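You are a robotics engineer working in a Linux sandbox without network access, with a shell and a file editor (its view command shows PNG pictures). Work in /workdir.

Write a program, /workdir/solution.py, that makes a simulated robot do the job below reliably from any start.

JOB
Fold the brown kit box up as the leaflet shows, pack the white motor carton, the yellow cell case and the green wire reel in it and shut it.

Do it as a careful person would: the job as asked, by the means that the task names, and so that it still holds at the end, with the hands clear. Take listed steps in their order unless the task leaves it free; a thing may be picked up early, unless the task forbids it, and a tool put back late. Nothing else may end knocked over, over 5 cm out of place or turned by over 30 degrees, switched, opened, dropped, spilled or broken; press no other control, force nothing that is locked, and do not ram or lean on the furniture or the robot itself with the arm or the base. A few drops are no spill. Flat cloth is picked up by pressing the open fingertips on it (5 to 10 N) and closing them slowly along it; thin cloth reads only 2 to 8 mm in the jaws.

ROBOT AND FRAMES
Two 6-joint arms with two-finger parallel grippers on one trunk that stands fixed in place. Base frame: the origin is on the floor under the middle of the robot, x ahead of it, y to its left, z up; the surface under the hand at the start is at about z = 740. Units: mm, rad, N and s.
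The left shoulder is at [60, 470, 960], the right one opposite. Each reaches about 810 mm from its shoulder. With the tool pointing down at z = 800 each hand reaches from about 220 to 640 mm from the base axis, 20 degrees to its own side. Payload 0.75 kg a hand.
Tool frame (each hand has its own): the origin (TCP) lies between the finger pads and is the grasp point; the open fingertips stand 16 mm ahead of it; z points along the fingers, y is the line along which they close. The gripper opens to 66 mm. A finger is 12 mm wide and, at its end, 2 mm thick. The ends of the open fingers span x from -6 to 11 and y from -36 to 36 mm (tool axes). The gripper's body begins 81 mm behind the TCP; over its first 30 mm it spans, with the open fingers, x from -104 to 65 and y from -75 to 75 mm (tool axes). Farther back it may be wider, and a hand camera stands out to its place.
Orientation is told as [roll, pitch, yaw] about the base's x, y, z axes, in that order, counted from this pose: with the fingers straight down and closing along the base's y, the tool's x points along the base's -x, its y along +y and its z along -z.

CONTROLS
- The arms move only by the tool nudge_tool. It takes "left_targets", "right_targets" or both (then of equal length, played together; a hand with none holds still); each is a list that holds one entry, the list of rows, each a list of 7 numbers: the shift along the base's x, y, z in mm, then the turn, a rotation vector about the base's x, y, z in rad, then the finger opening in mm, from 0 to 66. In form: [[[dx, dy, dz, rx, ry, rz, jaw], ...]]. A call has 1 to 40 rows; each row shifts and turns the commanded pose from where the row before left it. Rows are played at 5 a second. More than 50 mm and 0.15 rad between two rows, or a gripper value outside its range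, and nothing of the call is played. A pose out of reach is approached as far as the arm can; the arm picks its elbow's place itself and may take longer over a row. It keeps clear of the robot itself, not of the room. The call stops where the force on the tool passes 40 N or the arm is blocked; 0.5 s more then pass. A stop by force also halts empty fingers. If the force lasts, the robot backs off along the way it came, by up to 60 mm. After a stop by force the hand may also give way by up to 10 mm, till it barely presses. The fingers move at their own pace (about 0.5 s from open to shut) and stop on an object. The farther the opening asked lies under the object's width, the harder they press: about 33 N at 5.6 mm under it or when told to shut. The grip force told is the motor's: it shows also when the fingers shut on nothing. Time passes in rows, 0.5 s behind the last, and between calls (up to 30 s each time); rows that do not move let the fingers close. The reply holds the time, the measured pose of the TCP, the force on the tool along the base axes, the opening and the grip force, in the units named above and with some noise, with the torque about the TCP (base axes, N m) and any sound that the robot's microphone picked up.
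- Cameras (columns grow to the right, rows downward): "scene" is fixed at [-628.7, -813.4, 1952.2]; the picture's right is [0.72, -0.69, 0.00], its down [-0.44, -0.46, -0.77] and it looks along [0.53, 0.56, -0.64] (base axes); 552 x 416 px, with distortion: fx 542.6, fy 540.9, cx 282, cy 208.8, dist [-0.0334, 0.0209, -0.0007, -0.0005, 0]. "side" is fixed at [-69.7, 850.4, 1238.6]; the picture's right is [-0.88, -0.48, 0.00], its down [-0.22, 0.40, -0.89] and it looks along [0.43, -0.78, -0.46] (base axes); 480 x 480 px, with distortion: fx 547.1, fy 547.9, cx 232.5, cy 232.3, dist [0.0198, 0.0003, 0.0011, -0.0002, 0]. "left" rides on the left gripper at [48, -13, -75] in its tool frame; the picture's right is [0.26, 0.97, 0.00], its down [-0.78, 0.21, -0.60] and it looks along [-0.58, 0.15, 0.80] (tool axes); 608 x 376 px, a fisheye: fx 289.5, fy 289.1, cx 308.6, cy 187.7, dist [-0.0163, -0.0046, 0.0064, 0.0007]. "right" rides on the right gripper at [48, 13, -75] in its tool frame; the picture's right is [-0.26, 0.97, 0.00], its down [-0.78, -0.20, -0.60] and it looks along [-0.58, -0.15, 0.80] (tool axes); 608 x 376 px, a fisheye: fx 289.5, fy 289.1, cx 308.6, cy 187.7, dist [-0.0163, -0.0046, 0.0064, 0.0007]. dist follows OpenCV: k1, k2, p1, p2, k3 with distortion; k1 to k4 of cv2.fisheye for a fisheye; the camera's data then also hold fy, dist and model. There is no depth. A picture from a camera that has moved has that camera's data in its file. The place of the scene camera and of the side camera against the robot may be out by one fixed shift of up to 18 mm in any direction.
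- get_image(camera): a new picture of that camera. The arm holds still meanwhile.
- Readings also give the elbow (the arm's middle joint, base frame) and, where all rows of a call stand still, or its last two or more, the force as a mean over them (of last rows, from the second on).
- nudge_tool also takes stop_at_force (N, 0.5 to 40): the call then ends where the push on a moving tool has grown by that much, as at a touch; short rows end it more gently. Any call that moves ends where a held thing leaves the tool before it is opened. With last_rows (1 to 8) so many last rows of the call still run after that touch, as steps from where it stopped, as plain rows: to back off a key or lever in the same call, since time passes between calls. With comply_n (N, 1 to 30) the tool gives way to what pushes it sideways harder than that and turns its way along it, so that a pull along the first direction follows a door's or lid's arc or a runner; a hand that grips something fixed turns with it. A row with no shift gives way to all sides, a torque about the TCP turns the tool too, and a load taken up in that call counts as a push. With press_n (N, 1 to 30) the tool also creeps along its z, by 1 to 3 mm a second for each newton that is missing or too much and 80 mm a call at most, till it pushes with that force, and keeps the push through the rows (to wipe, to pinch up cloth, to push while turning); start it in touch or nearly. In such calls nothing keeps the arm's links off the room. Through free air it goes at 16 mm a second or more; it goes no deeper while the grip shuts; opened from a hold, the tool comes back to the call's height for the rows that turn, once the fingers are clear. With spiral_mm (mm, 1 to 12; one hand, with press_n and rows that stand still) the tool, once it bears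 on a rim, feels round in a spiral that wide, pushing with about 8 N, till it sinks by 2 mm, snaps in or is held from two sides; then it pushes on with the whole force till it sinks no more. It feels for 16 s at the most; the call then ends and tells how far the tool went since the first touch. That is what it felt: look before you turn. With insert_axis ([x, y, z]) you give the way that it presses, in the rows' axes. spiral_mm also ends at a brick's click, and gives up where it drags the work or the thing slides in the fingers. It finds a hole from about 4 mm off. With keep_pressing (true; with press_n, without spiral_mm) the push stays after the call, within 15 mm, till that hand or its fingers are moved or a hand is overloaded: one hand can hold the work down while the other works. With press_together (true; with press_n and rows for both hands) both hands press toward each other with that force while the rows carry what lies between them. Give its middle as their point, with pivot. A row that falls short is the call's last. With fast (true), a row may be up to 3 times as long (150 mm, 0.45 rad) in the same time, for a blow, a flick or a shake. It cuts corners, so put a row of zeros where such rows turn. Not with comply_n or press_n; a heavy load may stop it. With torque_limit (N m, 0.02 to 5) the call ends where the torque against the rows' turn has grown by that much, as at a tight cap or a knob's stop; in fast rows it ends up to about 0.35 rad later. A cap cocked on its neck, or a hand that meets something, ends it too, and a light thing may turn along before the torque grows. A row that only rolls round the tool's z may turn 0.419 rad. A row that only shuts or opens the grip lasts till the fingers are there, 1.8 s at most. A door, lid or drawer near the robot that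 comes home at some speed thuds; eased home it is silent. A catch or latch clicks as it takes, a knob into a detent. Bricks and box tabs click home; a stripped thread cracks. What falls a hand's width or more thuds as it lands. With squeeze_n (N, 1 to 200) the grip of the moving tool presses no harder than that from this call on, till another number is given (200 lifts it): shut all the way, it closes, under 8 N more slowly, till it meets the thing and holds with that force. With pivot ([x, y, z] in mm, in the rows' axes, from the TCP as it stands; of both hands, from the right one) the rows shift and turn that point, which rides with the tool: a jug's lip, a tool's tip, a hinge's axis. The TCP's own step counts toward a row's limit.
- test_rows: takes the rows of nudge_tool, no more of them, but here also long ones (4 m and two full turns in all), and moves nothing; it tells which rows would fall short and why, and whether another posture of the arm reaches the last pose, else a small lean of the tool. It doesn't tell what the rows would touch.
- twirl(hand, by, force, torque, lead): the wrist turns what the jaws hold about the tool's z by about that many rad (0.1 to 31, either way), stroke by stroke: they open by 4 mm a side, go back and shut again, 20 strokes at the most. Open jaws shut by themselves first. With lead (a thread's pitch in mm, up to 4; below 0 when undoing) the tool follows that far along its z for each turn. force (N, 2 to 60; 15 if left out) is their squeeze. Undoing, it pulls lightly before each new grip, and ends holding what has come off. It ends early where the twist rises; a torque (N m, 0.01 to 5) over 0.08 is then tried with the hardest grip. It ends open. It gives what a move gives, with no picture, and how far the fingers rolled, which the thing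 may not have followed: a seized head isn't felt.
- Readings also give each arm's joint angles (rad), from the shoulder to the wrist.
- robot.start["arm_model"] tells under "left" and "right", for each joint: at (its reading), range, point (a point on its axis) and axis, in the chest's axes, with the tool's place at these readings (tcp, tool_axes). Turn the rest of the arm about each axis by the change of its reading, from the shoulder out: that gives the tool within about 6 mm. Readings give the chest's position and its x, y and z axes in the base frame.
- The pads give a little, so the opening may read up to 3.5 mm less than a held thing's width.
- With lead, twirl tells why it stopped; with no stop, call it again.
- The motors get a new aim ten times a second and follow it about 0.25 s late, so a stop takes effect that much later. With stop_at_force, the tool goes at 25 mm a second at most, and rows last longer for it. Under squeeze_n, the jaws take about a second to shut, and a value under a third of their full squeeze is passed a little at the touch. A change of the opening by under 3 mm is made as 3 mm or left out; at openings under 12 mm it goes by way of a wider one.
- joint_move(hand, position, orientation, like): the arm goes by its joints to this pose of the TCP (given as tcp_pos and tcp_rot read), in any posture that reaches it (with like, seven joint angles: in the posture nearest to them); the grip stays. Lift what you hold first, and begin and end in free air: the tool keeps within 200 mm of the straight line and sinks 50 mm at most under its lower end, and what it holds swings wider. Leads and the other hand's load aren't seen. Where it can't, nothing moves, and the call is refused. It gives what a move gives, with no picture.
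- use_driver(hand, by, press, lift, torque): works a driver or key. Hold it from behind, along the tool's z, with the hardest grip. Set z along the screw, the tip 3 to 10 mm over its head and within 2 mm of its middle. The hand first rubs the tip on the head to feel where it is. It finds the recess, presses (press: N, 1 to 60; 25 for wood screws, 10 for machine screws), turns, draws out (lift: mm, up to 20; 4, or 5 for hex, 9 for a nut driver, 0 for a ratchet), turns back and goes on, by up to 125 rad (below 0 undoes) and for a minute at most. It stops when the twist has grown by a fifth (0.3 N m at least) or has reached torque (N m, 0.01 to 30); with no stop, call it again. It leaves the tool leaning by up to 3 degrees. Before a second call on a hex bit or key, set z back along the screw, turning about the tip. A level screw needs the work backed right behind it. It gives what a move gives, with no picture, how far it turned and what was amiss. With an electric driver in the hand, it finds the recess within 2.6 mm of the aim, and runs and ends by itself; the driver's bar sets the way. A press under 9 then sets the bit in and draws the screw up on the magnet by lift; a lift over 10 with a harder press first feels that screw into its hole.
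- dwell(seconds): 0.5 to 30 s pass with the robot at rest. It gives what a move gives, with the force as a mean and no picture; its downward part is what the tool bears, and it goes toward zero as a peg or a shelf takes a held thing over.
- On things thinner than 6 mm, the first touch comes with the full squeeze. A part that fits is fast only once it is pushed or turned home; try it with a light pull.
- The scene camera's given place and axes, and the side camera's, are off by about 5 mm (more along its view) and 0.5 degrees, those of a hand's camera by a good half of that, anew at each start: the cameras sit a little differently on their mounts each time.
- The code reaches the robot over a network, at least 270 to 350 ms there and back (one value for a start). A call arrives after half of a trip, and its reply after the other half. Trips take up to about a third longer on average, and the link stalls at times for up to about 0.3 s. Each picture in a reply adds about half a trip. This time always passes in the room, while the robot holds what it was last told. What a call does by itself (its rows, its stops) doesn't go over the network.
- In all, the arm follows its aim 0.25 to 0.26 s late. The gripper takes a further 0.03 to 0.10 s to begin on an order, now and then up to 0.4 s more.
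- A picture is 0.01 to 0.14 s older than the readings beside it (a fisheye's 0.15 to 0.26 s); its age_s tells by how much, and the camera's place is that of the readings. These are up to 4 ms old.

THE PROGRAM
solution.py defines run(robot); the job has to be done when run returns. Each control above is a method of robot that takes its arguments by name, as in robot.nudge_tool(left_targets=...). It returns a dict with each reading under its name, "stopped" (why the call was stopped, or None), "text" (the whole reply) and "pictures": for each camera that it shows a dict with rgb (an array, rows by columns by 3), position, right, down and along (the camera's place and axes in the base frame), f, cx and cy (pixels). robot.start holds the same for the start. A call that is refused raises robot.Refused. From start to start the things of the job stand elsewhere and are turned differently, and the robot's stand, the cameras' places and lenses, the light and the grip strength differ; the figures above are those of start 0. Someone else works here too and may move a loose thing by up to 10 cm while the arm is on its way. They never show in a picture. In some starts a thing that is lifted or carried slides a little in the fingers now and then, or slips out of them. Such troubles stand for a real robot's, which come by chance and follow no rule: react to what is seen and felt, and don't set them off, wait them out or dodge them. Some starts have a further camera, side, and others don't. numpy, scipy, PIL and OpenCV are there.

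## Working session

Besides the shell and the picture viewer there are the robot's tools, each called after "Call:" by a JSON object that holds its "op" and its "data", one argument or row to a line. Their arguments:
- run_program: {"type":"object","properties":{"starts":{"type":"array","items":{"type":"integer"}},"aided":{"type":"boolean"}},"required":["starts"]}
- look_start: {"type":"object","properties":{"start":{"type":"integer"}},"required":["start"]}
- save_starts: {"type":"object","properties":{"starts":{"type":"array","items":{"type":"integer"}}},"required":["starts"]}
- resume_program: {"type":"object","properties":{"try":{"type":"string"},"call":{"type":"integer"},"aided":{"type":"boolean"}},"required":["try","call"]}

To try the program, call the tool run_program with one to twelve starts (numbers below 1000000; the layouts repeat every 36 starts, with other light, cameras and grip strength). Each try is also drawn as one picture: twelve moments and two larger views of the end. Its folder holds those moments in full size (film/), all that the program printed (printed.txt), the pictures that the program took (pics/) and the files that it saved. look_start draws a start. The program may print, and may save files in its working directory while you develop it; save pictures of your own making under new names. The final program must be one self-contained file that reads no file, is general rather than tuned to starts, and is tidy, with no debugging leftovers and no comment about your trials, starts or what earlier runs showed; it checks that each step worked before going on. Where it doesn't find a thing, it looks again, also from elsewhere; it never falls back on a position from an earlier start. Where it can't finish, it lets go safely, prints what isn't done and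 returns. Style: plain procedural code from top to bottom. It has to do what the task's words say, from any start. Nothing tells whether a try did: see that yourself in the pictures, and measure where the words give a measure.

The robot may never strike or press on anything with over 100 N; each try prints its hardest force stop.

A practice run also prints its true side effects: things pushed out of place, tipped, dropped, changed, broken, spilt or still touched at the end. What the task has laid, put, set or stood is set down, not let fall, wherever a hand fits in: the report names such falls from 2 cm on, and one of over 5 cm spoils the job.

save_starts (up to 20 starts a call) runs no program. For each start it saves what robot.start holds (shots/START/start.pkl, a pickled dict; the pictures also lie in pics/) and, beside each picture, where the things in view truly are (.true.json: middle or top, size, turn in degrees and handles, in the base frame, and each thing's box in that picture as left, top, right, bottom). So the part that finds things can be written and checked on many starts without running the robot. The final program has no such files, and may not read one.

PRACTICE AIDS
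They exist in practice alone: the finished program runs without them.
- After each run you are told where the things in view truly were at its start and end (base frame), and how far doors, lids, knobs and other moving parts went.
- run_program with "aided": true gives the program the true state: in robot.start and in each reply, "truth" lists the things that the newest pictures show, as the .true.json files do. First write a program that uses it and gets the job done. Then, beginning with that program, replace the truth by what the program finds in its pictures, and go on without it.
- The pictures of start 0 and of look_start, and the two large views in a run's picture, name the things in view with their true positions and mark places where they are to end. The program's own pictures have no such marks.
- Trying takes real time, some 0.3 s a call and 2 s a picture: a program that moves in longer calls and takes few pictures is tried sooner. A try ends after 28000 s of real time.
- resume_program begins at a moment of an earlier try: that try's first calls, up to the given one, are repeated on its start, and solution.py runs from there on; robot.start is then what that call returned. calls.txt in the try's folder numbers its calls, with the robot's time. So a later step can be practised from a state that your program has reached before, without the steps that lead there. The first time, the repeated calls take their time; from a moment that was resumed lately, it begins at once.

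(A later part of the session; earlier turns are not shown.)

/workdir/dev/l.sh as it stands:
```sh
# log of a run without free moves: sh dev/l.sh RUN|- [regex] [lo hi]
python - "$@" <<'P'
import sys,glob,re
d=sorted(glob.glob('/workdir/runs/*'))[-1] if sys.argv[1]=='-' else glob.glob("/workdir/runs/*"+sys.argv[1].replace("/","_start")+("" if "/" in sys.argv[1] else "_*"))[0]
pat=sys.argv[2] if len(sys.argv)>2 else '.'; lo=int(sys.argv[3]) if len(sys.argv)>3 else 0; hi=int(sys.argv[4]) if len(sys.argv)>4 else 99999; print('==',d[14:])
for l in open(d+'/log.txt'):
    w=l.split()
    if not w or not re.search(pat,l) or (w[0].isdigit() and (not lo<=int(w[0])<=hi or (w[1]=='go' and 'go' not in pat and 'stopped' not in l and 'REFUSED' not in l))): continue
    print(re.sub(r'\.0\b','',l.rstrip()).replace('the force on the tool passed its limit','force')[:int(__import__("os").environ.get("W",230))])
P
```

```bash
cd /workdir; W=200 sh dev/l.sh - "." 351 600 | cut -c1-150 | head -60
```

```text
== 138_start28
test says every row is in reach
372 pin:926 r [-0.8 24.8 1.5] d[-0.8 -0.2 -1.5] r[0.3 0.8 0.5] F[-5 -3 22] g0
375 GLANCE left moved [0.5 0.8 -0] err [-0.3 1 -0.8]
379 start_flap:946 l [1.8 -162.2 2.2] d[1.8 -0.2 -1.3] r[-0 -0.6 0.2] F[6 -14 6] g63.8
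381 start_flap:951 l [1.2 -161.3 16.6] d[1.2 -4.9 -4.8] r[-0.1 -1 1.2] F[7 -22 15] g50
383 start_flap:957 l [0.9 -172.5 30.1] d[0.9 -1 -1.6] r[-0.2 -0.2 0.1] F[-4 4 -5] g66
   T started [428.8 46.3 181.4] -0 1 11 88 89
388 <module>:11 l [-45.5 -203.7 6.3] d[-0.5 -86.8 -45.9] r[-3.9 0.1 -0.2] F[5 -2 4] g0
      row 2 [428.8 46.3 181.4] front=-0 top=1 inner=11
390 <module>:11 l [-45.2 -198.7 2.4] d[-0.2 -81.8 -49.8] r[-4 0.2 -0.3] F[6 -2 3] g0
      row 4 [428.8 46.3 181.4] front=-0 top=1 inner=11
392 <module>:11 l [-44.1 -195 2.6] d[0.9 -78.2 -49.6] r[-4 0.3 -0.6] F[6 -3 3] g0
      row 6 [428.8 46.3 181.4] front=-0 top=1 inner=11
394 <module>:11 l [-44.8 -195.1 3] d[0.2 -78.3 -49.2] r[-3.2 0.2 -0.5] F[9 -10 4] g0
      row 8 [429.1 46.1 181.3] front=-0 top=1 inner=12
396 <module>:11 l [-46.5 -191.1 11.8] d[-1.5 -74.2 -40.4] r[-1.7 0.2 -0.3] F[-1 -7 -3] g0
      row 10 [429.6 45.6 181] front=-0 top=5 inner=20
398 <module>:11 l [-46.8 -184.3 23.6] d[-1.8 -67.4 -28.6] r[-0.2 0.5 -0.3] F[-4 -5 -4] g0
      row 12 [429.8 45.4 180.8] front=0 top=11 inner=28
400 <module>:11 l [-47.2 -177 35.8] d[-2.2 -60.1 -16.5] r[0.2 0.1 -0] F[1 -7 -3] g0
      row 14 [429.8 45.4 180.8] front=5 top=14 inner=31
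402 <module>:11 l [-47.6 -165.7 48.1] d[-2.6 -48.8 -4.1] r[0.2 0.5 0] F[0 -5 -4] g0
      row 16 [429.8 45.4 180.8] front=10 top=15 inner=41
404 <module>:11 l [-46.1 -152.9 56.4] d[-1.1 -36 4.1] r[0.2 0.2 -0.2] F[1 -4 0] g0
      row 18 [429.8 45.4 180.8] front=16 top=15 inner=48
406 <module>:11 l [-45.7 -140.5 60.7] d[-0.7 -23.6 8.5] r[0.1 -0.1 0.3] F[5 -7 2] g0
      row 20 [429.8 45.4 180.8] front=20 top=14 inner=59
408 <module>:11 l [-45.4 -133.7 61.8] d[-0.4 -16.8 9.6] r[0.2 -0.1 0.3] F[1 -3 4] g9.8
      row 22 [429.8 45.4 180.8] front=27 top=14 inner=66
410 <module>:11 l [-44.9 -133.9 59.4] d[0.1 -17 7.2] r[0.1 0 -0.2] F[-1 -3 5] g30.2
      row 24 [429.8 45.4 180.8] front=31 top=14 inner=69
412 <module>:11 l [-45.6 -136.1 57] d[-0.6 -19.2 4.8] r[0 0.4 -0.1] F[-1 -2 4] g51.8
      row 26 [429.8 45.3 180.8] front=36 top=12 inner=72
414 <module>:11 l [-45.3 -132.1 54.3] d[-0.3 -15.2 2.1] r[-0.1 0.1 0.1] F[4 -5 5] g61.5
      row 28 [429.8 45.4 180.8] front=41 top=11 inner=76
416 <module>:11 l [-44.5 -117 54.8] d[0.5 -0.1 2.5] r[0.1 -0 -0] F[6 -5 3] g61.5
      row 30 [429.8 45.3 180.8] front=52 top=11 inner=77
wall 268 t 750.4
```

```bash
cd /workdir; ls; wc -l src/* final.py good_121.py; cat dev/wrapper.py | head -120
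```

```text
cache
dev
final.py
geo.py
good_121.py
m.png
m2.png
pics
runs
shots
solution.py
src
start0
summ.py
   146 src/p1_head.py
   168 src/p2_move.py
   292 src/p3_see.py
    58 src/p4_find.py
   193 src/p5_look.py
   378 src/p6_fold.py
   211 src/p7_pack.py
   119 src/p8_run.py
  1565 final.py
  1494 good_121.py
  4624 total
import sys; sys.path.insert(0,'/workdir/dev')
import harness
def run(robot): harness.go(robot,'')
```

```bash
cd /workdir; cp good_121.py solution.py; cat src/p1_head.py src/p2_move.py
```

```text
"""Fold the kit box, pack the motor carton, the cell case and the wire reel in it, and shut it.

Lengths are in mm, forces in N and the box's angles in degrees. The box frame has its origin under the middle of the
box's bottom, +Y toward the lid and z up from the table. The hand cameras do all the looking.
"""
from itertools import product

import cv2
import numpy as np
from scipy.ndimage import binary_fill_holes
from scipy.optimize import least_squares
from scipy.spatial.transform import Rotation

TABLE = 740.0
SIDE = {'left': 1, 'right': -1}
OTHER = {'left': 'right', 'right': 'left'}
TIP = np.array([3.0, 0.0, 16.0])                        # midway between the fingertips, in the tool frame
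JOINT_LOW = np.array([-3.04, -1.80, 0.05, -3.04, -1.82, -3.04])
JOINT_HIGH = np.array([3.02, 1.19, 3.07, 3.02, 2.16, 3.02])
STIFFNESS = np.array([130, 200, 600, 36, 100, 25.0])    # N m for each rad
SAG = np.array([0, 3, 1.55, 12.8, 8.1, 60]) / 1000      # rad for each N m of the arm's weight
DEAD_BAND = np.array([2.4, 7.6, 6.3, 1.75, 3.7, 3.4]) / 1000    # rad by which friction lets a joint trail its command
LOADED_BAND = np.array([0, 1.48, 0.17, 0, 0, 0]) / 1000         # and so much more for each N m that it bears

LINK = {}       # the robot, its last reply, and whether left and right are swapped for a box that lies end for end
ARM = {}        # for each hand: its commanded pose, its aim and its calibration
BOX = {}        # the box's place (x, y, yaw) and the angle of each crease
ITEM = {}       # for each item on the table: x, y, yaw


class Trouble(Exception):
    """A step did not work."""


# ---------------------------------------------------------------- geometry and kinematics

def turn(axis, degrees):
    c, s = np.cos(np.radians(degrees)), np.sin(np.radians(degrees))
    return np.array({'x': [[1, 0, 0], [0, c, -s], [0, s, c]], 'y': [[c, 0, s], [0, 1, 0], [-s, 0, c]],
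                     'z': [[c, -s, 0], [s, c, 0], [0, 0, 1]]}[axis])


def rotation(vector):
    return cv2.Rodrigues(np.asarray(vector, float))[0]


def rotvec(matrix):
    return Rotation.from_matrix(matrix).as_rotvec()


def unit(v):
    return np.asarray(v, float) / (np.linalg.norm(v, axis=-1, keepdims=True) + 1e-9)


def heading(degrees):
    return np.array([np.cos(np.radians(degrees)), np.sin(np.radians(degrees))])


def wrapped(degrees):
    return (degrees + 180) % 360 - 180


def lean(toward, tilt, roll=0):
    """Fingers down, tilted toward a heading. At roll 0 they close across it and the camera looks along it."""
    return turn('z', toward) @ turn('y', 180 - tilt) @ turn('z', roll)


def between(keys, steps):
    """Rows that lead through the given keys, so many steps from each to the next."""
    keys = np.array(keys, float)
    times = np.linspace(0, len(keys) - 1, (len(keys) - 1) * steps + 1)[1:]
    return np.array([np.interp(times, np.arange(len(keys)), column) for column in keys.T]).T


def shoulder(hand):
    return np.array([60.0, 470.0 * SIDE[hand], 960.0])


def chain(hand, q):
    """The TCP, the tool's axes, and a point and an axis for each joint."""
    s, d = -SIDE[hand], np.degrees(q)
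    base = turn('z', s * d[0])
    upper = base @ turn('y', d[1])
    fore = upper @ turn('y', d[2])
    twist = fore @ turn('z', s * d[3])
    tool = twist @ turn('y', d[4]) @ turn('z', s * d[5])
    elbow = shoulder(hand) + upper @ [60, 0, 300]
    wrist = elbow + fore @ [0, 0, 300]
    points = np.array([shoulder(hand), shoulder(hand), elbow, wrist, wrist, wrist])
    axes = np.array([s * base[:, 2], base[:, 1], base[:, 1], s * fore[:, 2], twist[:, 1], s * tool[:, 2]])
    return wrist + 199.7 * tool[:, 2], tool, points, axes


def forward(hand, q):
    return chain(hand, q)[:2]


def inverse(hand, tcp, axes, like=None):
    """Joint angles for a pose of the TCP, or None out of reach."""
    s, upper, bend = -SIDE[hand], np.hypot(60, 300), np.arctan2(60, 300)
    wrist = tcp - 199.7 * axes[:, 2] - shoulder(hand)
    far = np.linalg.norm(wrist)
    at_shoulder = (far ** 2 + upper ** 2 - 300 ** 2) / (2 * far * upper)
    at_elbow = (far ** 2 - upper ** 2 - 300 ** 2) / (2 * upper * 300)
    if max(abs(at_shoulder), abs(at_elbow)) > 1:
        return None
    q1 = np.arctan2(wrist[1], wrist[0])
    q2 = np.arctan2(np.hypot(*wrist[:2]), wrist[2]) - np.arccos(at_shoulder) - bend
    q3 = np.arccos(at_elbow) + bend
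    m = (turn('z', np.degrees(q1)) @ turn('y', np.degrees(q2 + q3))).T @ axes
    q = np.array([s * q1, q2, q3, s * np.arctan2(m[1, 2], m[0, 2]), np.arccos(np.clip(m[2, 2], -1, 1)),
                  s * np.arctan2(m[2, 1], -m[2, 0])])
    flipped = np.r_[q[:3], q[3] - np.copysign(np.pi, q[3]), -q[4], q[5] - np.copysign(np.pi, q[5])]
    return flipped if like is not None and np.abs(flipped - like).sum() < np.abs(q - like).sum() else q


def joint_torques(hand, q, force, at):
    """Torques that a force at a point of the tool takes."""
    tcp, tool, points, axes = chain(hand, q)
    return (np.cross(tcp + tool @ at - points, force) * axes).sum(1) / 1000


def weight(hand, q):
    """The torque of the arm's own weight on each joint."""
    _, tool, points, axes = chain(hand, q)
    links = (((points[1] + points[2]) / 2, 0.8, 2), ((points[2] + points[3]) / 2, 0.9, 3),
             (points[3] + 110 * tool[:, 2] - 12 * tool[:, 0], 1.1, 6))
    return sum((np.cross(middle - points, [0, 0, -9.81 * mass]) * axes).sum(1) * (np.arange(6) < bearers)
               for middle, mass, bearers in links) / 1000


def comfortable(hand, tip, axes):
    """Whether the arm takes this pose well clear of its limits and of a straight wrist."""
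    q = inverse(hand, tip - axes @ TIP, axes)
    return q is not None and q[1] < 1.15 and q[2] > 0.42 and abs(q[3]) < 1.7 and 0.3 < q[4] < 2.05 and abs(q[5]) < 2.9


def eased(hand, tip, axes, pitch=1.09):
    """The pose, leant away from the shoulder as far as it takes to keep the upper arm's pitch within this bound."""
    across, strains = np.cross(unit((tip - shoulder(hand)) * [1, 1, 0]), [0, 0, 1]), []
    while len(strains) < 45 and 0 not in strains:
        leant = rotation(across * np.radians(len(strains))) @ axes
        q = inverse(hand, tip - leant @ TIP, leant)
        strains.append(9 if q is None else max(q[1] - pitch, 0.62 - q[2], 0))
    return tip, rotation(across * np.radians(np.argmin(strains))) @ axes


# ---------------------------------------------------------------- moving the arms

def call(control, **arguments):
    """Calls the robot and keeps its readings and the sounds that it has picked up, which may come with any reply."""
    reply = getattr(LINK['robot'], control)(**arguments)
    LINK['reply'] = {**LINK['reply'], **reply}
    LINK['heard'] += str(reply.get('heard', ''))
    return reply


def real(hand):
    return hand if LINK['mirror'] > 0 else OTHER[hand]


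def joints(hand):
    return np.delete(np.array(LINK['reply'][real(hand) + '_joint angles'], float), 2)


def gap(hand):
    return float(np.clip(LINK['reply'][real(hand) + '_finger_gap'], 0, 66))


def tip_pose(hand, q):
    """The true place of the fingertips and the tool's true axes at these joint readings."""
    tcp, axes = forward(hand, q + ARM[hand]['calibration'][:6])
    return tcp + axes @ TIP, axes


def aim(hand):
    return tip_pose(hand, ARM[hand]['q'])


def reset_command(hand):
    """After a stop the robot commands the pose it stands in; the next free moves correct what is left."""
    q = joints(hand)
    ARM[hand].update(q=q, command=forward(hand, q - 0.85 * SAG * weight(hand, q)), push=np.zeros(3), rests=0)


def take_over(mirror):
    """Starts afresh. With mirror -1 the program works in the room's mirror image, with the hands swapped."""
    LINK['mirror'] = mirror
    for hand in SIDE:
        ARM[hand] = {'calibration': np.zeros(12), 'way': np.zeros(6), 'jaw': 66, 'brightest': -9, 'load': None}
        reset_command(hand)


def command_row(hand, tip, axes, jaw, push=(0, 0, 0), at=TIP):
    """A row that brings the fingertips truly there and pushes so at a point of the tool, for all the arm's give."""
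    arm, push = ARM[hand], np.array(push, float)
    offsets = arm['calibration'][:6]
    q = inverse(hand, tip - axes @ TIP, axes, arm['q'] + offsets)
    if q is None or (q - offsets < JOINT_LOW).any() or (q - offsets > JOINT_HIGH).any():
        raise Trouble(f'the {real(hand)} hand cannot reach the place')
    step = q - offsets - arm['q'] + 0.25 * joint_torques(hand, q, push - arm['push'], at) / STIFFNESS
    moved = np.clip(np.abs(step) / 0.0015, 0, 1)
    way = (1 - moved) * arm['way'] + moved * np.sign(step)
    arm.update(q=q - offsets, way=way, push=push, jaw=jaw, last=(tip, axes, jaw, push, at))
    own = weight(hand, q)
    band = DEAD_BAND + LOADED_BAND * np.abs(own - joint_torques(hand, q, push, at))
    if push[2] < -7:    # a firm press has to outweigh the shoulder's friction while that joint lifts
        push = push + [0, 0, 800 * min(0, way[1]) * STIFFNESS[1] * band[1] / np.hypot(*(tip - shoulder(hand))[:2])]
    lead = band * way + joint_torques(hand, q, push, at) / STIFFNESS - SAG * own
    (old_tcp, old_axes), (tcp, tool) = arm['command'], forward(hand, arm['q'] + lead)
    shift, spin = tcp - old_tcp, rotvec(tool @ old_axes.T)
    shift, spin = unit(shift) * min(np.linalg.norm(shift), 49), unit(spin) * min(np.linalg.norm(spin), 0.148)
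    arm['command'] = old_tcp + shift, rotation(spin) @ old_axes
    m = LINK['mirror']
    return np.r_[shift * [1, m, 1], spin * [m, 1, m], jaw].tolist()


def has_eased_off():
    """Whether a hand that should press hard hardly presses: overloaded between two calls, the robot lets up untold."""
    return any(ARM[hand]['push'][2] < -18 and LINK['reply'][real(hand) + '_force'][2] < 6 for hand in SIDE)


def follow(paths, **options):
    """Plays each hand's path of (tip, axes, jaw[, push[, at]]); a shorter path holds its end."""
    count = max(len(path) for path in paths.values())
    paths = {hand: (path + path[-1:] * count)[:count] for hand, path in paths.items()}
    for start in range(0, count, 40):
        kept = {hand: dict(ARM[hand]) for hand in paths}
        try:
            rows = {real(hand) + '_targets': [[command_row(hand, *pose) for pose in path[start:start + 40]]]
                    for hand, path in paths.items()}
            if 'would fall short' in call('test_rows', **rows)['text']:
                raise Trouble('a pose is out of reach')
            reply = call('nudge_tool', **rows, **options)
        except (Trouble, LINK['robot'].Refused) as why:
            ARM.update(kept)
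            raise Trouble(str(why)) from None
        stop = (reply['stopped'] or 'out of reach' in reply['text'] and 'a pose was out of reach'
                or has_eased_off() and 'the robot has eased off')
        if stop:
            for hand in SIDE:
                reset_command(hand)
            if 'left the tool' not in stop:
                raise Trouble(stop)
            played = start + int(stop.split('row ')[1].split()[0])
            return follow({hand: paths[hand][min(played, count - 1):] if hand in paths else [ARM[hand]['last']]
                           for hand in SIDE}, **options)


def straight(start, end, jaw, twist=0.1):
    """A straight path between two poses."""
    shift, spin = end[0] - start[0], rotvec(end[1] @ start[1].T)
    count = int(max(np.linalg.norm(shift) / 35, np.linalg.norm(spin) / twist)) + 1
    return [(start[0] + shift * k, rotation(spin * k) @ start[1], jaw) for k in np.arange(1, count + 1) / count]


def swing(hand, start, end, jaw):
    """A free path whose turn follows the joints, so that the wrist never wraps round."""
    first = inverse(hand, start[0] - start[1] @ TIP, start[1], ARM[hand]['q'])
    last = inverse(hand, end[0] - end[1] @ TIP, end[1])
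    if first is None or last is None:
        raise Trouble(f'the {real(hand)} hand cannot reach the place')
    poses = [forward(hand, first + (last - first) * k)[1] for k in np.linspace(0, 1, 9)]
    spin = sum(np.linalg.norm(rotvec(a @ b.T)) for a, b in zip(poses, poses[1:]))
    count = int(max(np.linalg.norm(end[0] - start[0]) / 35, spin / 0.11)) + 1
    return [(start[0] + (end[0] - start[0]) * k, forward(hand, first + (last - first) * k)[1], jaw)
            for k in np.arange(1, count + 1) / count]


def correct_command(hand, before):
    """Learns from where a free hand has come to rest: a little from each joint that moved, all from a large error."""
    arm, q = ARM[hand], joints(hand)
    error = q - arm['q']
    arm['rests'] = 1 if np.linalg.norm(tip_pose(hand, q)[0] - aim(hand)[0]) > 13 else arm['rests'] + 1
    if arm['rests'] > 1:
        telling = (np.abs(arm['way']) > 0.9) & (np.abs(q - before) > 0.001)
        error = np.clip(error, -0.02, 0.02) * telling / min(arm['rests'], 4)
    (tcp, axes), (wanted, wanted_axes) = forward(hand, arm['q'] + error), forward(hand, arm['q'])
    arm['command'] = arm['command'][0] + tcp - wanted, axes @ wanted_axes.T @ arm['command'][1]


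def travel(goals, height=845):
    """Takes each hand up, over and down to its (tip, axes, jaw)."""
    paths, before = {}, {hand: joints(hand) for hand in goals}
    for hand, (tip, axes, jaw, *_) in goals.items():
        here = aim(hand)
        above = eased(hand, np.r_[here[0][:2], max(here[0][2], height)], here[1])
        over = eased(hand, np.r_[tip[:2], max(tip[2], height)], axes)
        path = straight(here, above, ARM[hand]['jaw']) + swing(hand, above, over, jaw)
        path += straight(over, (tip, axes), jaw)
        path = [here] + [(*eased(hand, *step[:2]), step[2]) for step in path[:-1]] + path[-1:] * 2
        paths[hand] = [step for a, b in zip(path, path[1:]) for step in straight(a, b, b[2], 0.135)]
    follow(paths)
    for hand in goals:
        correct_command(hand, before[hand])


def lift(hand, rise=60, jaw=None):
    """Takes a hand straight up, after the fingers have had time to move."""
    tip, axes = aim(hand)
    jaw = ARM[hand]['jaw'] if jaw is None else jaw
    follow({hand: [(*eased(hand, tip + [0, 0, z], axes), jaw) for z in (0, 0, 6, rise / 3 + 4, rise * 2 / 3, rise)]})


def watching(hand, spot, toward, tilt, distance, roll=0):
    """The hand's pose from which its camera sees a spot of the table in the part that the open fingers leave free."""
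    axes = lean(toward, tilt, roll)
    eye = np.r_[spot[:2], TABLE] - axes @ turn('y', -14) @ [0, 0, distance]
    return (*eased(hand, eye + axes @ (TIP - [48, 0, -75]), axes), 66)


def take_picture(hand):
    return make_view(hand, call('get_image', camera=real(hand))['pictures'][real(hand)])
```

```bash
cd /workdir; cat src/p6_fold.py
```

```text
# ---------------------------------------------------------------- folding

WORK = {'x': 408.0, 'y': 64.0, 'yaw': 180.0}        # where the side walls and the lid are raised
FRONT_WORK = {'x': 432.0, 'y': 42.0, 'yaw': 180.0}  # where the ears are folded and the front wall is rolled
LID_WORK = {'x': 420.0, 'y': -12.0, 'yaw': 116.0}   # where the raised lid's flap and wings are folded
TRAY = {'x': 454.0, 'y': 15.0, 'yaw': 90.0}         # where the tray is packed and shut, its lid toward the robot

# For each flap: the hand that bends it and its lean, a point of its crease, its outward heading, its length, and
# the place and the lean of the other hand, which holds the blank down.
FLAPS = {'side+': ('right', (-90, 4), (86.5, 56), 0, 49, (-60, -20), (90, 36, -50)),
         'side-': ('left', (90, 8), (-86.5, -66), 180, 49, (54, 10), (-90, 34, -45)),
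         'inner': ('left', (180, 3), (0, -147.4), -90, 45.6, (0, 25), (-90, 35, -82))}

# The grips on the tray's walls: the hand, its place and its lean, and the wall's thickness.
GRIPS = {'upright': ('left', (50, -88), (180, 4), 10), 'front': ('left', (50, -88), (180, 26), 10),
         'side+': ('left', (86.5, -30), (-90, 20), 3), 'side-': ('right', (-86.5, -30), (-90, 20), 3)}


def pose(tip, axes, jaw, push=(0, 0, 0), at=TIP):
    """A pose of a path, given in the box frame."""
    return world(tip), turned(axes), jaw, turned(np.array(push, float)), at


def fingertips(hand):
    """Where they are, in the box frame."""
    return local(tip_pose(hand, joints(hand))[0])


def lies_at(goal, within):
    """Whether the box lies within so many mm of a place; a degree of yaw counts as 3.6 mm."""
    errors = BOX['x'] - goal['x'], BOX['y'] - goal['y'], 3.6 * wrapped(BOX['yaw'] - goal['yaw'])
    return np.abs(errors).max() < within


def drag_blank(goal):
    """Slides the blank to a place under the shut fingertips of both hands."""
    def finger(hand, spot, z, force=0, drag=(0, 0, 0)):
        leant = eased(hand, world([*spot, z]), lean(-80 * SIDE[hand], 10, 90 * SIDE[hand]))
        return (*leant, 0, force * (0.55 * np.array(drag) - [0, 0, 1]))

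    def awkward(hand, spot):
        """Prefers the middle of the bottom or of the lid, over the table and within easy reach."""
        tip = world([*spot, 0])
        far = np.hypot(*(tip - shoulder(hand))[:2])
        return abs(spot[0]) + abs(spot[1] - 87 + 122 * SIDE[hand]) + 5 * max(0, 330 - tip[0]) + 3 * max(0, far - 590)

    spots = {hand: min(((x, y) for x in range(-60, 61, 15) for y in ys), key=lambda spot: awkward(hand, spot))
             for hand, ys in (('left', (-35, -65, -115) if BOX['side+'] < 40 else (-25,)), ('right', (150, 180, 210)))}
    for hand in SIDE:
        travel({hand: finger(hand, spots[hand], 25)})
    follow({hand: [finger(hand, spots[hand], *key) for key in ((14,), (7,), (3, 3), (3, 7), (3, 7))] for hand in SIDE},
           squeeze_n=200)
    paths = {hand: [] for hand in SIDE}
    for place in poses_between(dict(BOX), goal):
        before = {hand: world([*spots[hand], 3]) for hand in SIDE}
        BOX.update(place)
        for hand in SIDE:
            paths[hand].append(finger(hand, spots[hand], 3, 7, unit(world([*spots[hand], 3]) - before[hand])))
    follow({hand: paths[hand] + paths[hand][-1:] * 2 + [finger(hand, spots[hand], z) for z in (3, 12, 40, 70)]
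            for hand in SIDE})


def pin(hand, spot, leaning, force, level=3):
    """Holds the box down with shut fingertips, on a face that lies so high."""
    axes = eased(hand, world([*spot, level]), turned(lean(*leaning)))[1]
    keys = (11, 0), (4, 0), (0, 0), (0, 4), (0, 8), (0, force), (0, force)
    travel({hand: (world([*spot, level + 22]), axes, 0)})
    follow({hand: [(world([*spot, level + z]), axes, 0, (0, 0, -push)) for z, push in keys]}, squeeze_n=200)


def start_flap(name):
    """Breaks the crease of a flat flap: one pad pushes on its edge, then the hand pinches it and rolls inward."""
    hand, leaning, crease, outward, length, held, _ = FLAPS[name]
    frame, apart, most = turn('z', outward), length + 16, 36 if name == 'inner' else 24
    to_holder = unit(np.r_[held - length * heading(outward) - crease, 0])

    def at(roll, clear=0, rise=0, inward=0, down=0, jaw=16):
        """The inner fingertip 16 mm inside the crease and the outer one at the edge, the lower one on its ground."""
        rolled = frame @ turn('y', -roll)
        half, axes = rolled @ [apart / 2, 0, 0], rolled @ frame.T @ lean(*leaning)
        z = max(3, -apart * heading(roll)[1]) + 5 * heading(leaning[1])[1] + rise
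        return pose(np.r_[crease, z] + frame @ [clear - 16, 0, 0] + half, axes, min(length + jaw, 66),
                    inward * to_holder - [0, 0, down], TIP + axes.T @ half * np.clip(-roll / 2 - 1.3, -1, 1))

    travel({hand: at(-6, 0, 105)})
    glance(hand)
    travel({hand: at(-6, 9, 25)})
    follow({hand: [at(-6, 9, rise, 0, down) for rise, down in ((14, 0), (8, 0), (3, 0), (0, 3), (0, 6), (0, 8))]
            + [at(-6, clear, 0, 3, 8) for clear in (7, 5, 3, 1, 0)]
            + [at(-6, 0, 0, inward, 8) for inward in (4, 5.5, 7, 8, 8)]}, squeeze_n=200)
    if (fingertips(hand) - local(aim(hand)[0]))[:2] @ heading(outward) > 5:
        raise Trouble(f'a finger is caught short of the {name} panel')
    follow({hand: [at(roll, 0, 0, 7.5, down) for roll, down in ((-4.5, 8), (-3, 9), (-2, 11))]
            + [at(-1.2, 0, 0, 7.5, 14, jaw) for jaw in (16, 1, 1, 1, 1)]
            + [at(roll, 0, 0, 7.5, 14, 1) for roll in np.r_[0:most:1.5, most, most]]}, squeeze_n=14)
    if LINK['reply'][real(hand) + '_gripper_force'] < 4:
        raise Trouble(f'the {name} panel slipped from the fingers')
    BOX[name] = 13
    follow({hand: [at(most * (1 + 2 * share) / 3, 0, 0, 7.5 * share, 14 * share, 1) for share in (0.8, 0.5, 0.2, 0)]
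            + [at(most / 3, clear, rise, 0, 0, 22) for clear, rise in ((0, 1), (0, 1), (3, 3), (8, 8), (10, 22))]})


def overbend(angle):
    """How far a crease has to be bent to come to rest at this angle."""
    return angle / 0.6 + 12


def bend_flap(name, peak, attempt):
    """One pad bends a flap over to the peak angle, while the other hand holds the blank."""
    hand, leaning, crease, outward, length, _, _ = FLAPS[name]
    frame, origin = turn('z', outward), np.r_[crease, 1.5]
    rolled = frame @ turn('y', 6)
    axes = rolled @ frame.T @ lean(*leaning)

    def at(angle, clear=0, share=1, rise=0):
        """The outer pad on the flap at this angle, or clear outside it, with a share of the force that it takes."""
        (c, s), arm, apart = heading(angle), length - 8, np.interp(angle, [40, 95], [60, 18])
        if angle < 90:
            x, z = length * c + 1.5 * s, max(length * s - 1.5 * c - 8, -1)
            push = [-share * np.interp(angle, [30, 70], [9, 3.5]), 0, 0]
        else:
            x, z = arm * c + 1.5 * s, arm * s - 1.5 * c
            force = share * ((1.25 * angle + 22) / arm + (length > 45) * np.interp(angle, [125, 145], [0, 8]))
            push = [-force * s, 0, force * c]
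        half = rolled @ [apart / 2, 0, 0]
        return pose(origin + frame @ [x + clear, 0, z + 5 * heading(leaning[1])[1] + rise] - half, axes, apart,
                    frame @ push, TIP + axes.T @ half)

    pin(OTHER[hand], *FLAPS[name][5:], 20)
    if BOX[name] < 20 + 20 * (attempt % 2):
        start_flap(name)
    first, angles = BOX[name], np.r_[12:36:3, 36:130:6, 130:peak:2, peak, peak]
    travel({hand: at(first, 10, 0, 25)}, TABLE + (30 if first == 13 else 105))
    approach = ((10, 0, 14), (10, 0, 6), (9, 0, 1), (6, 0, 0), (3, 0, 0), (0, 0.1, 0), (0, 0.3, 0))
    bend = [at(angle, 0, min(1, 0.3 + (angle - first) / 16)) for angle in angles if first < angle <= peak]
    follow({hand: [at(first, *key) for key in approach] + bend}, squeeze_n=200)
    call('dwell', seconds=2)
    BOX[name] = 0.6 * (peak - 12)
    BOX.update({ear: -38 for ear in PANELS if PANELS[ear][0] == name})
    back = 95 if peak > 130 else 0.6 * peak
    follow({hand: [at(angle, 0, (angle - back) / (peak - back)) for angle in np.linspace(peak, back, 9)[1:]]
            + [at(back, clear, 0, rise) for clear, rise in ((6, 0), (10, 2), (11, 12), (11, 30), (11, 55))]})
    lift(OTHER[hand], 70)


def fold_ear(name, peak):
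    """Pinches an ear of an upright side wall from above and turns it in."""
    sx, sy = 1 if name[-1] == '+' else -1, -1 if name.startswith('front') else 1
    hand, radius = ('left', 42) if sy < 0 else ('right', 39)
    pin(OTHER[hand], (0, 225 if sy < 0 else -165), (100 * sy, 10, 90 * sy), 8)

    def at(angle, jaw, z=30):
        tip = np.array([86.5 * sx, 88 * sy, 0]) + turn('z', angle * sx * sy) @ [0, sy * radius, z]
        return (*eased(hand, world(tip), turned(lean((90 + max(angle, -10)) * sx * sy, 0))), jaw)

    found, first = np.clip(BOX[name], -30, 90), np.clip(BOX[name], -10, 90)
    travel({hand: at(found, 56, 70)})
    follow({hand: [at(found, 56, z) for z in (55, 42, 30, 30)] + [at(first, jaw) for jaw in (50, 30, 0, 0, 0)]},
           squeeze_n=200)
    if not 1 < gap(hand) < 8:
        raise Trouble(f'the {name} panel is not between the fingers')
    follow({hand: [at(angle, 0) for angle in np.r_[np.linspace(first, peak, 24)[1:], peak]]})
    call('dwell', seconds=2)
    BOX[name] = 88
    follow({hand: [at(angle, 0) for angle in np.linspace(peak, 88, 9)[1:]]
            + [at(88, 24, z) for z in (30, 30, 45, 65, 90)]})
    lift(OTHER[hand])


def astride(inside, z, tilt, apart, inward=0, down=0, jaw=None):
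    """The left hand over the front wall: its inner fingertip so far inside the crease, the hand leaning out by tilt."""
    rolled = turn('x', tilt)
    half, axes = rolled @ [0, apart / 2, 0], rolled @ lean(180, 3)
    jaw = apart if jaw is None else jaw
    return pose([-45, inside - 91.5, z] - half, axes, jaw, (0, inward, -down), TIP + axes.T @ half)


def pinch_wall(z):
    """Closes the left fingers on the front wall and its inner wall at this height."""
    closing = (18, 19), (15, 16), (12, 13), *[(8.4, 10)] * 4
    follow({'left': [astride(inside, z, 0, apart, 0, 3, 0) for inside, apart in closing]})


def press_tabs(y):
    """The left hand holds the front wall closed and the right presses on its top. Tells whether the tabs went home."""
    def ridge(z, force=0):
        return world([66, y, z]) + 2 * np.sign(axes[2, 1]) * axes[:, 1], axes, 0, (0, 0, -force)

    axes, home = eased('right', world([66, y, 52]), turned(lean(225, 32, -90)), 1.0)[1], False
    travel({'right': ridge(72)}, 812)
    follow({'right': [ridge(*key) for key in ((66,), (62,), (58,), (56, 4), (55, 8), (54, 12), (53, 16))],
            'left': [astride(8.4, 19, 0, 10, 0, 3, 0)]}, squeeze_n=8)
    top = fingertips('right')[2]
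    try:
        for force in (24, 28, 31, 33):
            if 'click' not in LINK['heard'] and fingertips('right')[2] > 46:
                follow({'right': [ridge(52, force - less) for less in (3, 1, 0)],
                        'left': [astride(8.4, 17, 0, 10, 0, 10, 0)]})
        entered = 'click' in LINK['heard'] or 46 < fingertips('right')[2] < top - 2.8
        follow({'left': [astride(8.4, 17, 0, 10, 0, 0, jaw) for jaw in (0, 12, 12, 15, 15)], 'right': [ridge(52, 24)]})
        if entered:     # the tabs go all the way only once the wall is let go
            follow({'right': [ridge(51, force) for force in (23, 26, 28, 28, 28)]})
            home = True
    except Trouble as why:
        print(f'pressing the tabs home: {why}')
    follow({'right': [ridge(*key) for key in ((53, 12), (55, 4), (60,), (68,), (78,))],
            'left': [astride(8.4, 19, 0, 10, jaw=15)]})
    for hand in SIDE:
        correct_command(hand, joints(hand))
    return home


def roll_front():
    """Raises the front wall, rolls its inner wall over the ears, pinches both and presses the tabs home."""
    pin('right', *FLAPS['inner'][5:], 20)
    LINK['heard'] = ''
    if BOX['front'] + BOX['inner'] < 22:
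        start_flap('inner')
    if BOX['front'] < 30:   # the shut fingers push the wall up from under its edge and open on the way over it
        rise = [(-120, 12, 31, 0, 0, 0), (-109, 2.5, 31, 0, 0, 0), (-105, 2.5, 31, 0, 1, 0), (-98, 6, 33, 0, 3, 0),
                (-90, 22, 35, 0, 3, 0), (-79, 40, 35, 0, 2, 0), (-60, 55, 35, 0, 2, 0), (-38, 63, 35, 0, 1, 0),
                (-30, 67, 35, 30, 1, 0), (-22, 70, 35, 62, 1, 0), (0, 70, 35, 62, 1, 0), (16, 68, 35, 62, 1, 1),
                (31, 62, 35, 55, 2, 2)]
    else:                   # the outer finger sets the wall upright while the inner one stays clear above it
        rise = [(-14, 92, 45, 66, 0, 0), (-8, 80, 45, 66, 0, 0), (12, 80, 45, 66, 1, 0), (28, 80, 45, 66, 3, 0),
                (43, 80, 45, 66, 4, 0), (41, 67, 38, 55, 4, 1)]
    roll = [(35, 54, 30, 44, 2, 4), (34, 44, 22, 39.5, 0, 7), (31, 35, 17, 35, 0, 7), (25, 27, 10, 28, 0, 5),
            (20, 22, 4, 22, 0, 3)]
    travel({'left': astride(*rise[0])})
    BOX.update(front=52, top=39, inner=78)
    follow({'left': [astride(*key) for key in between(rise + roll, 3)]}, squeeze_n=200)
    pinch_wall(20)
    lift('right', 75)
    for z in (12, 9):       # a weak grip needs the longer lever near the inner wall's edge
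        if gap('left') > 13:
            follow({'left': [astride(20, height, 0, 24, 0, 2) for height in np.linspace(20, z, 4)]})
            pinch_wall(z)
            call('dwell', seconds=4)
    if not 5 < gap('left') < 13:
        raise Trouble('the inner wall did not close')
    follow({'left': [astride(8.4, 19, 0, 10, 0, 3, 0)] * 2}, squeeze_n=8)
    for y in fingertips('left')[1] + np.array([1.3, -2.2, -5.5, 4.5]):
        if press_tabs(y) or 'click' in LINK['heard'] and press_tabs(y):
            BOX.update(front=90, top=92, inner=87)
            break
    follow({'left': [astride(8.4, z, 0, 10, jaw=jaw) for z, jaw in ((20, 30), (20, 50), (40, 50), (65, 50), (85, 50))]},
           squeeze_n=200)
    lift('right')


def on_lid(back, lid, along, outside=0):
    """A point so far along the lid and outside it, with the back wall and the lid at these angles."""
    c, s = heading(back + lid)
    return np.r_[0, [91.5, 1.5] + 49.1 * heading(back) + along * np.array([c, s]) + outside * np.array([s, -c])]


def tipped(point, angle):
    """A point of the tray, with the tray tipped about the foot of its front wall."""
    return turn('x', angle) @ np.add(point, [0, 93, 0]) - [0, 93, 0]


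def on_wall(grip, z=22, jaw=0, angle=0):
    """A hand astride a wall of the tray, with the tray tipped by this angle."""
    _, spot, leaning, _ = GRIPS[grip]
    return pose(tipped([*spot, z], angle), turn('x', angle) @ lean(*leaning), jaw)


def take_wall(grip, squeeze):
    hand, _, _, thickness = GRIPS[grip]
    travel({hand: on_wall(grip, 75, 36)})
    keys = (58, 36), (40, 36), (28, 34), (22, 20), *[(22, 0)] * 5
    follow({hand: [on_wall(grip, z, jaw) for z, jaw in keys]}, squeeze_n=squeeze)
    if not 0.4 * thickness < gap(hand) < thickness + 5:
        raise Trouble('the wall is not between the fingers')


def leave_wall(grip):
    follow({GRIPS[grip][0]: [on_wall(grip, z, 28) for z in (22, 22, 22, 40, 60, 85)]}, squeeze_n=200)


def raise_lid():
    """Tips the tray by its front wall so that a finger gets under the lid, and creases back wall and lid upward."""
    def under(angle, back, lid, clear=0):
        """The finger reaches well under the edge, which draws back as the lid's crease gives."""
        tilt = np.interp(angle + back + lid, [30, 80], [45, 35])
        slope = max(angle + back + lid, 114 - tilt)
        edge = tipped(on_lid(back, lid, 213, 1.5), angle)
        return pose(edge + np.r_[-10, (clear + 2) * heading(slope - 90) - 40 * heading(slope)], lean(-105, tilt, 90), 0)

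    take_wall('upright', 22)
    follow({'left': [on_wall('upright', angle=angle) for angle in np.linspace(0, 22, 8)]})
    travel({'right': under(22, -6, -3, 35)}, 900)
    keys = between([(22, -6, -3, 35), (22, -6, -3, 0), (22, 6, 4, 0), (18, 22, 10, 0), (10, 42, 12, 0), (3, 66, 12, 0),
                    (0, 90, 14, 0), (0, 90, 28, 0), (0, 90, 41, 0)], 4)
    follow({'right': [under(*key) for key in keys], 'left': [on_wall('upright', angle=key[0]) for key in keys]})
    call('dwell', seconds=2)
    BOX.update(back=38, lid=15)
    follow({'right': [under(0, *key) for key in between([(90, 41, 0), (72, 30, 0), (52, 18, 0), (44, 16, 45)], 4)]})
    lift('right')
    leave_wall('upright')


def at_lid(point, axes, jaw, push=(0, 0, 0)):
    """A pose given in the raised lid's frame."""
    raised = turn('x', BOX['back'] + BOX['lid'])
    return pose(on_lid(BOX['back'], BOX['lid'], 0) + raised @ point, raised @ axes, jaw, raised @ push)


def on_wing(name, along, slant, angle, radius, jaw):
    """The jaws round a wing that stands at this angle, the fingertips so far along its crease and so far from it."""
    s = 1 if name[-1] == '+' else -1
    folded = turn('y', -s * angle)
    return at_lid([82 * s, along, 0] + folded @ [s * radius, 0, 0], folded @ lean(-90 - s * slant, 90, -90 * s), jaw)


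def pinch_wing(name, along, slant, angle, radius):
    """Closes the right fingers on a wing, coming from beyond its edge, and holds the lid a little higher."""
    travel({'right': on_wing(name, along, slant, angle, 62, 66)}, 1020)
    path = [on_wing(name, along, slant, angle, far, 66) for far in np.linspace(62, radius, 6)]
    BOX['back'] += 5    # pulled the other way, its creases would flatten
    path += [on_wing(name, along, slant, angle, radius, jaw) for jaw in (60, 50, 35, 18, 0, 0, 0, 0, 0)]
    follow({'right': path}, squeeze_n=200)
    if not 1 < gap('right') < 8:
        raise Trouble(f'the {name} panel is not between the fingers')


def fold_wing(name, grip, peak):
    """Pinches a wing of the raised lid and turns it in, while the other hand bears on the front wall."""
    first = np.clip(BOX[name], 0, 70)
    pin('left', (40, -86), (180, 25, -90), 14, 53)
    pinch_wing(name, *grip, first, 20)
    follow({'right': [on_wing(name, *grip, angle, 20, 0) for angle in np.r_[np.linspace(first, peak, 34)[1:], peak]]})
    call('dwell', seconds=2)
    BOX[name] = 75
    follow({'right': [on_wing(name, *grip, angle, 20, 0) for angle in np.linspace(peak, 75, 14)[1:]]
            + [on_wing(name, *grip, 75, radius, 30) for radius in (20, 20, 30, 42, 56)]})
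    for hand in SIDE:
        lift(hand, 70)


def fold_lid_flap(grip):
    """The right hand holds the lid across its flat wing; the left pushes the flap round and shuts its jaws on both."""
    def pushing(out, front, jaw, force=0):
        """The front fingertip so far beyond the crease and before the lid.

        While it pushes, it keeps in line with the right hand's fingertips, else the lid would pivot between them.
        """
        tip = [np.interp(out, [-31, -13], [-26, -44]), 173 + out, front - jaw / 2]
        return at_lid(tip, lean(-131, 90, 90), jaw, force * unit(np.array([0, -front, out])))

    pinch_wing('wing-', 112, 75, 0, -30)
    keys = [(54, -16, 0, 0), (28, -16, 0, 0), (28, -4, 0, 0), (28, 5, 10, 3), (26, 12, 20, 5), (22, 19, 28, 5.5),
            (12, 27, 42, 5), (0, 30, 42, 4), (-13, 29, 42, 4), (-25, 28, 40, 3), (-30, 29, 34, 0), (-31, 18, 20, 0),
            *[(-31, grip - 1, grip, 0)] * 2]
    path = [pushing(*key) for key in between(keys, 3)]
    travel({'left': path[0]}, 1020)
    follow({'left': path, 'right': [(*aim('right'), 0, -step[3]) for step in path]}, squeeze_n=200)
    call('dwell', seconds=2)
    keys = [keys[-1][:3], (-31, 24, 30), (-31, 52, 66), (-20, 52, 66), (40, 52, 66)]
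    follow({'left': [pushing(*key) for key in between(keys, 4)]})
    BOX['flap'] = 94
    follow({'right': [on_wing('wing-', 112, 75, 0, radius, 56) for radius in (-30, -30, -30, -10, 10, 40, 66)]})
    for hand in SIDE:
        lift(hand, 70)


def slide_tray(goal):
    """Slides the tray by a wall within reach; by the front wall last, as each squeeze loosens its tabs a little."""
    grips = [grip for grip in ('side+', 'side-', 'front') if comfortable(GRIPS[grip][0], *on_wall(grip)[:2])]
    grip, path = (grips + ['front'])[0], []
    take_wall(grip, 12)
    for place in poses_between(dict(BOX), goal, 14):
        BOX.update(place)
        path.append(on_wall(grip))
    follow({GRIPS[grip][0]: path + path[-1:]})
    leave_wall(grip)
```

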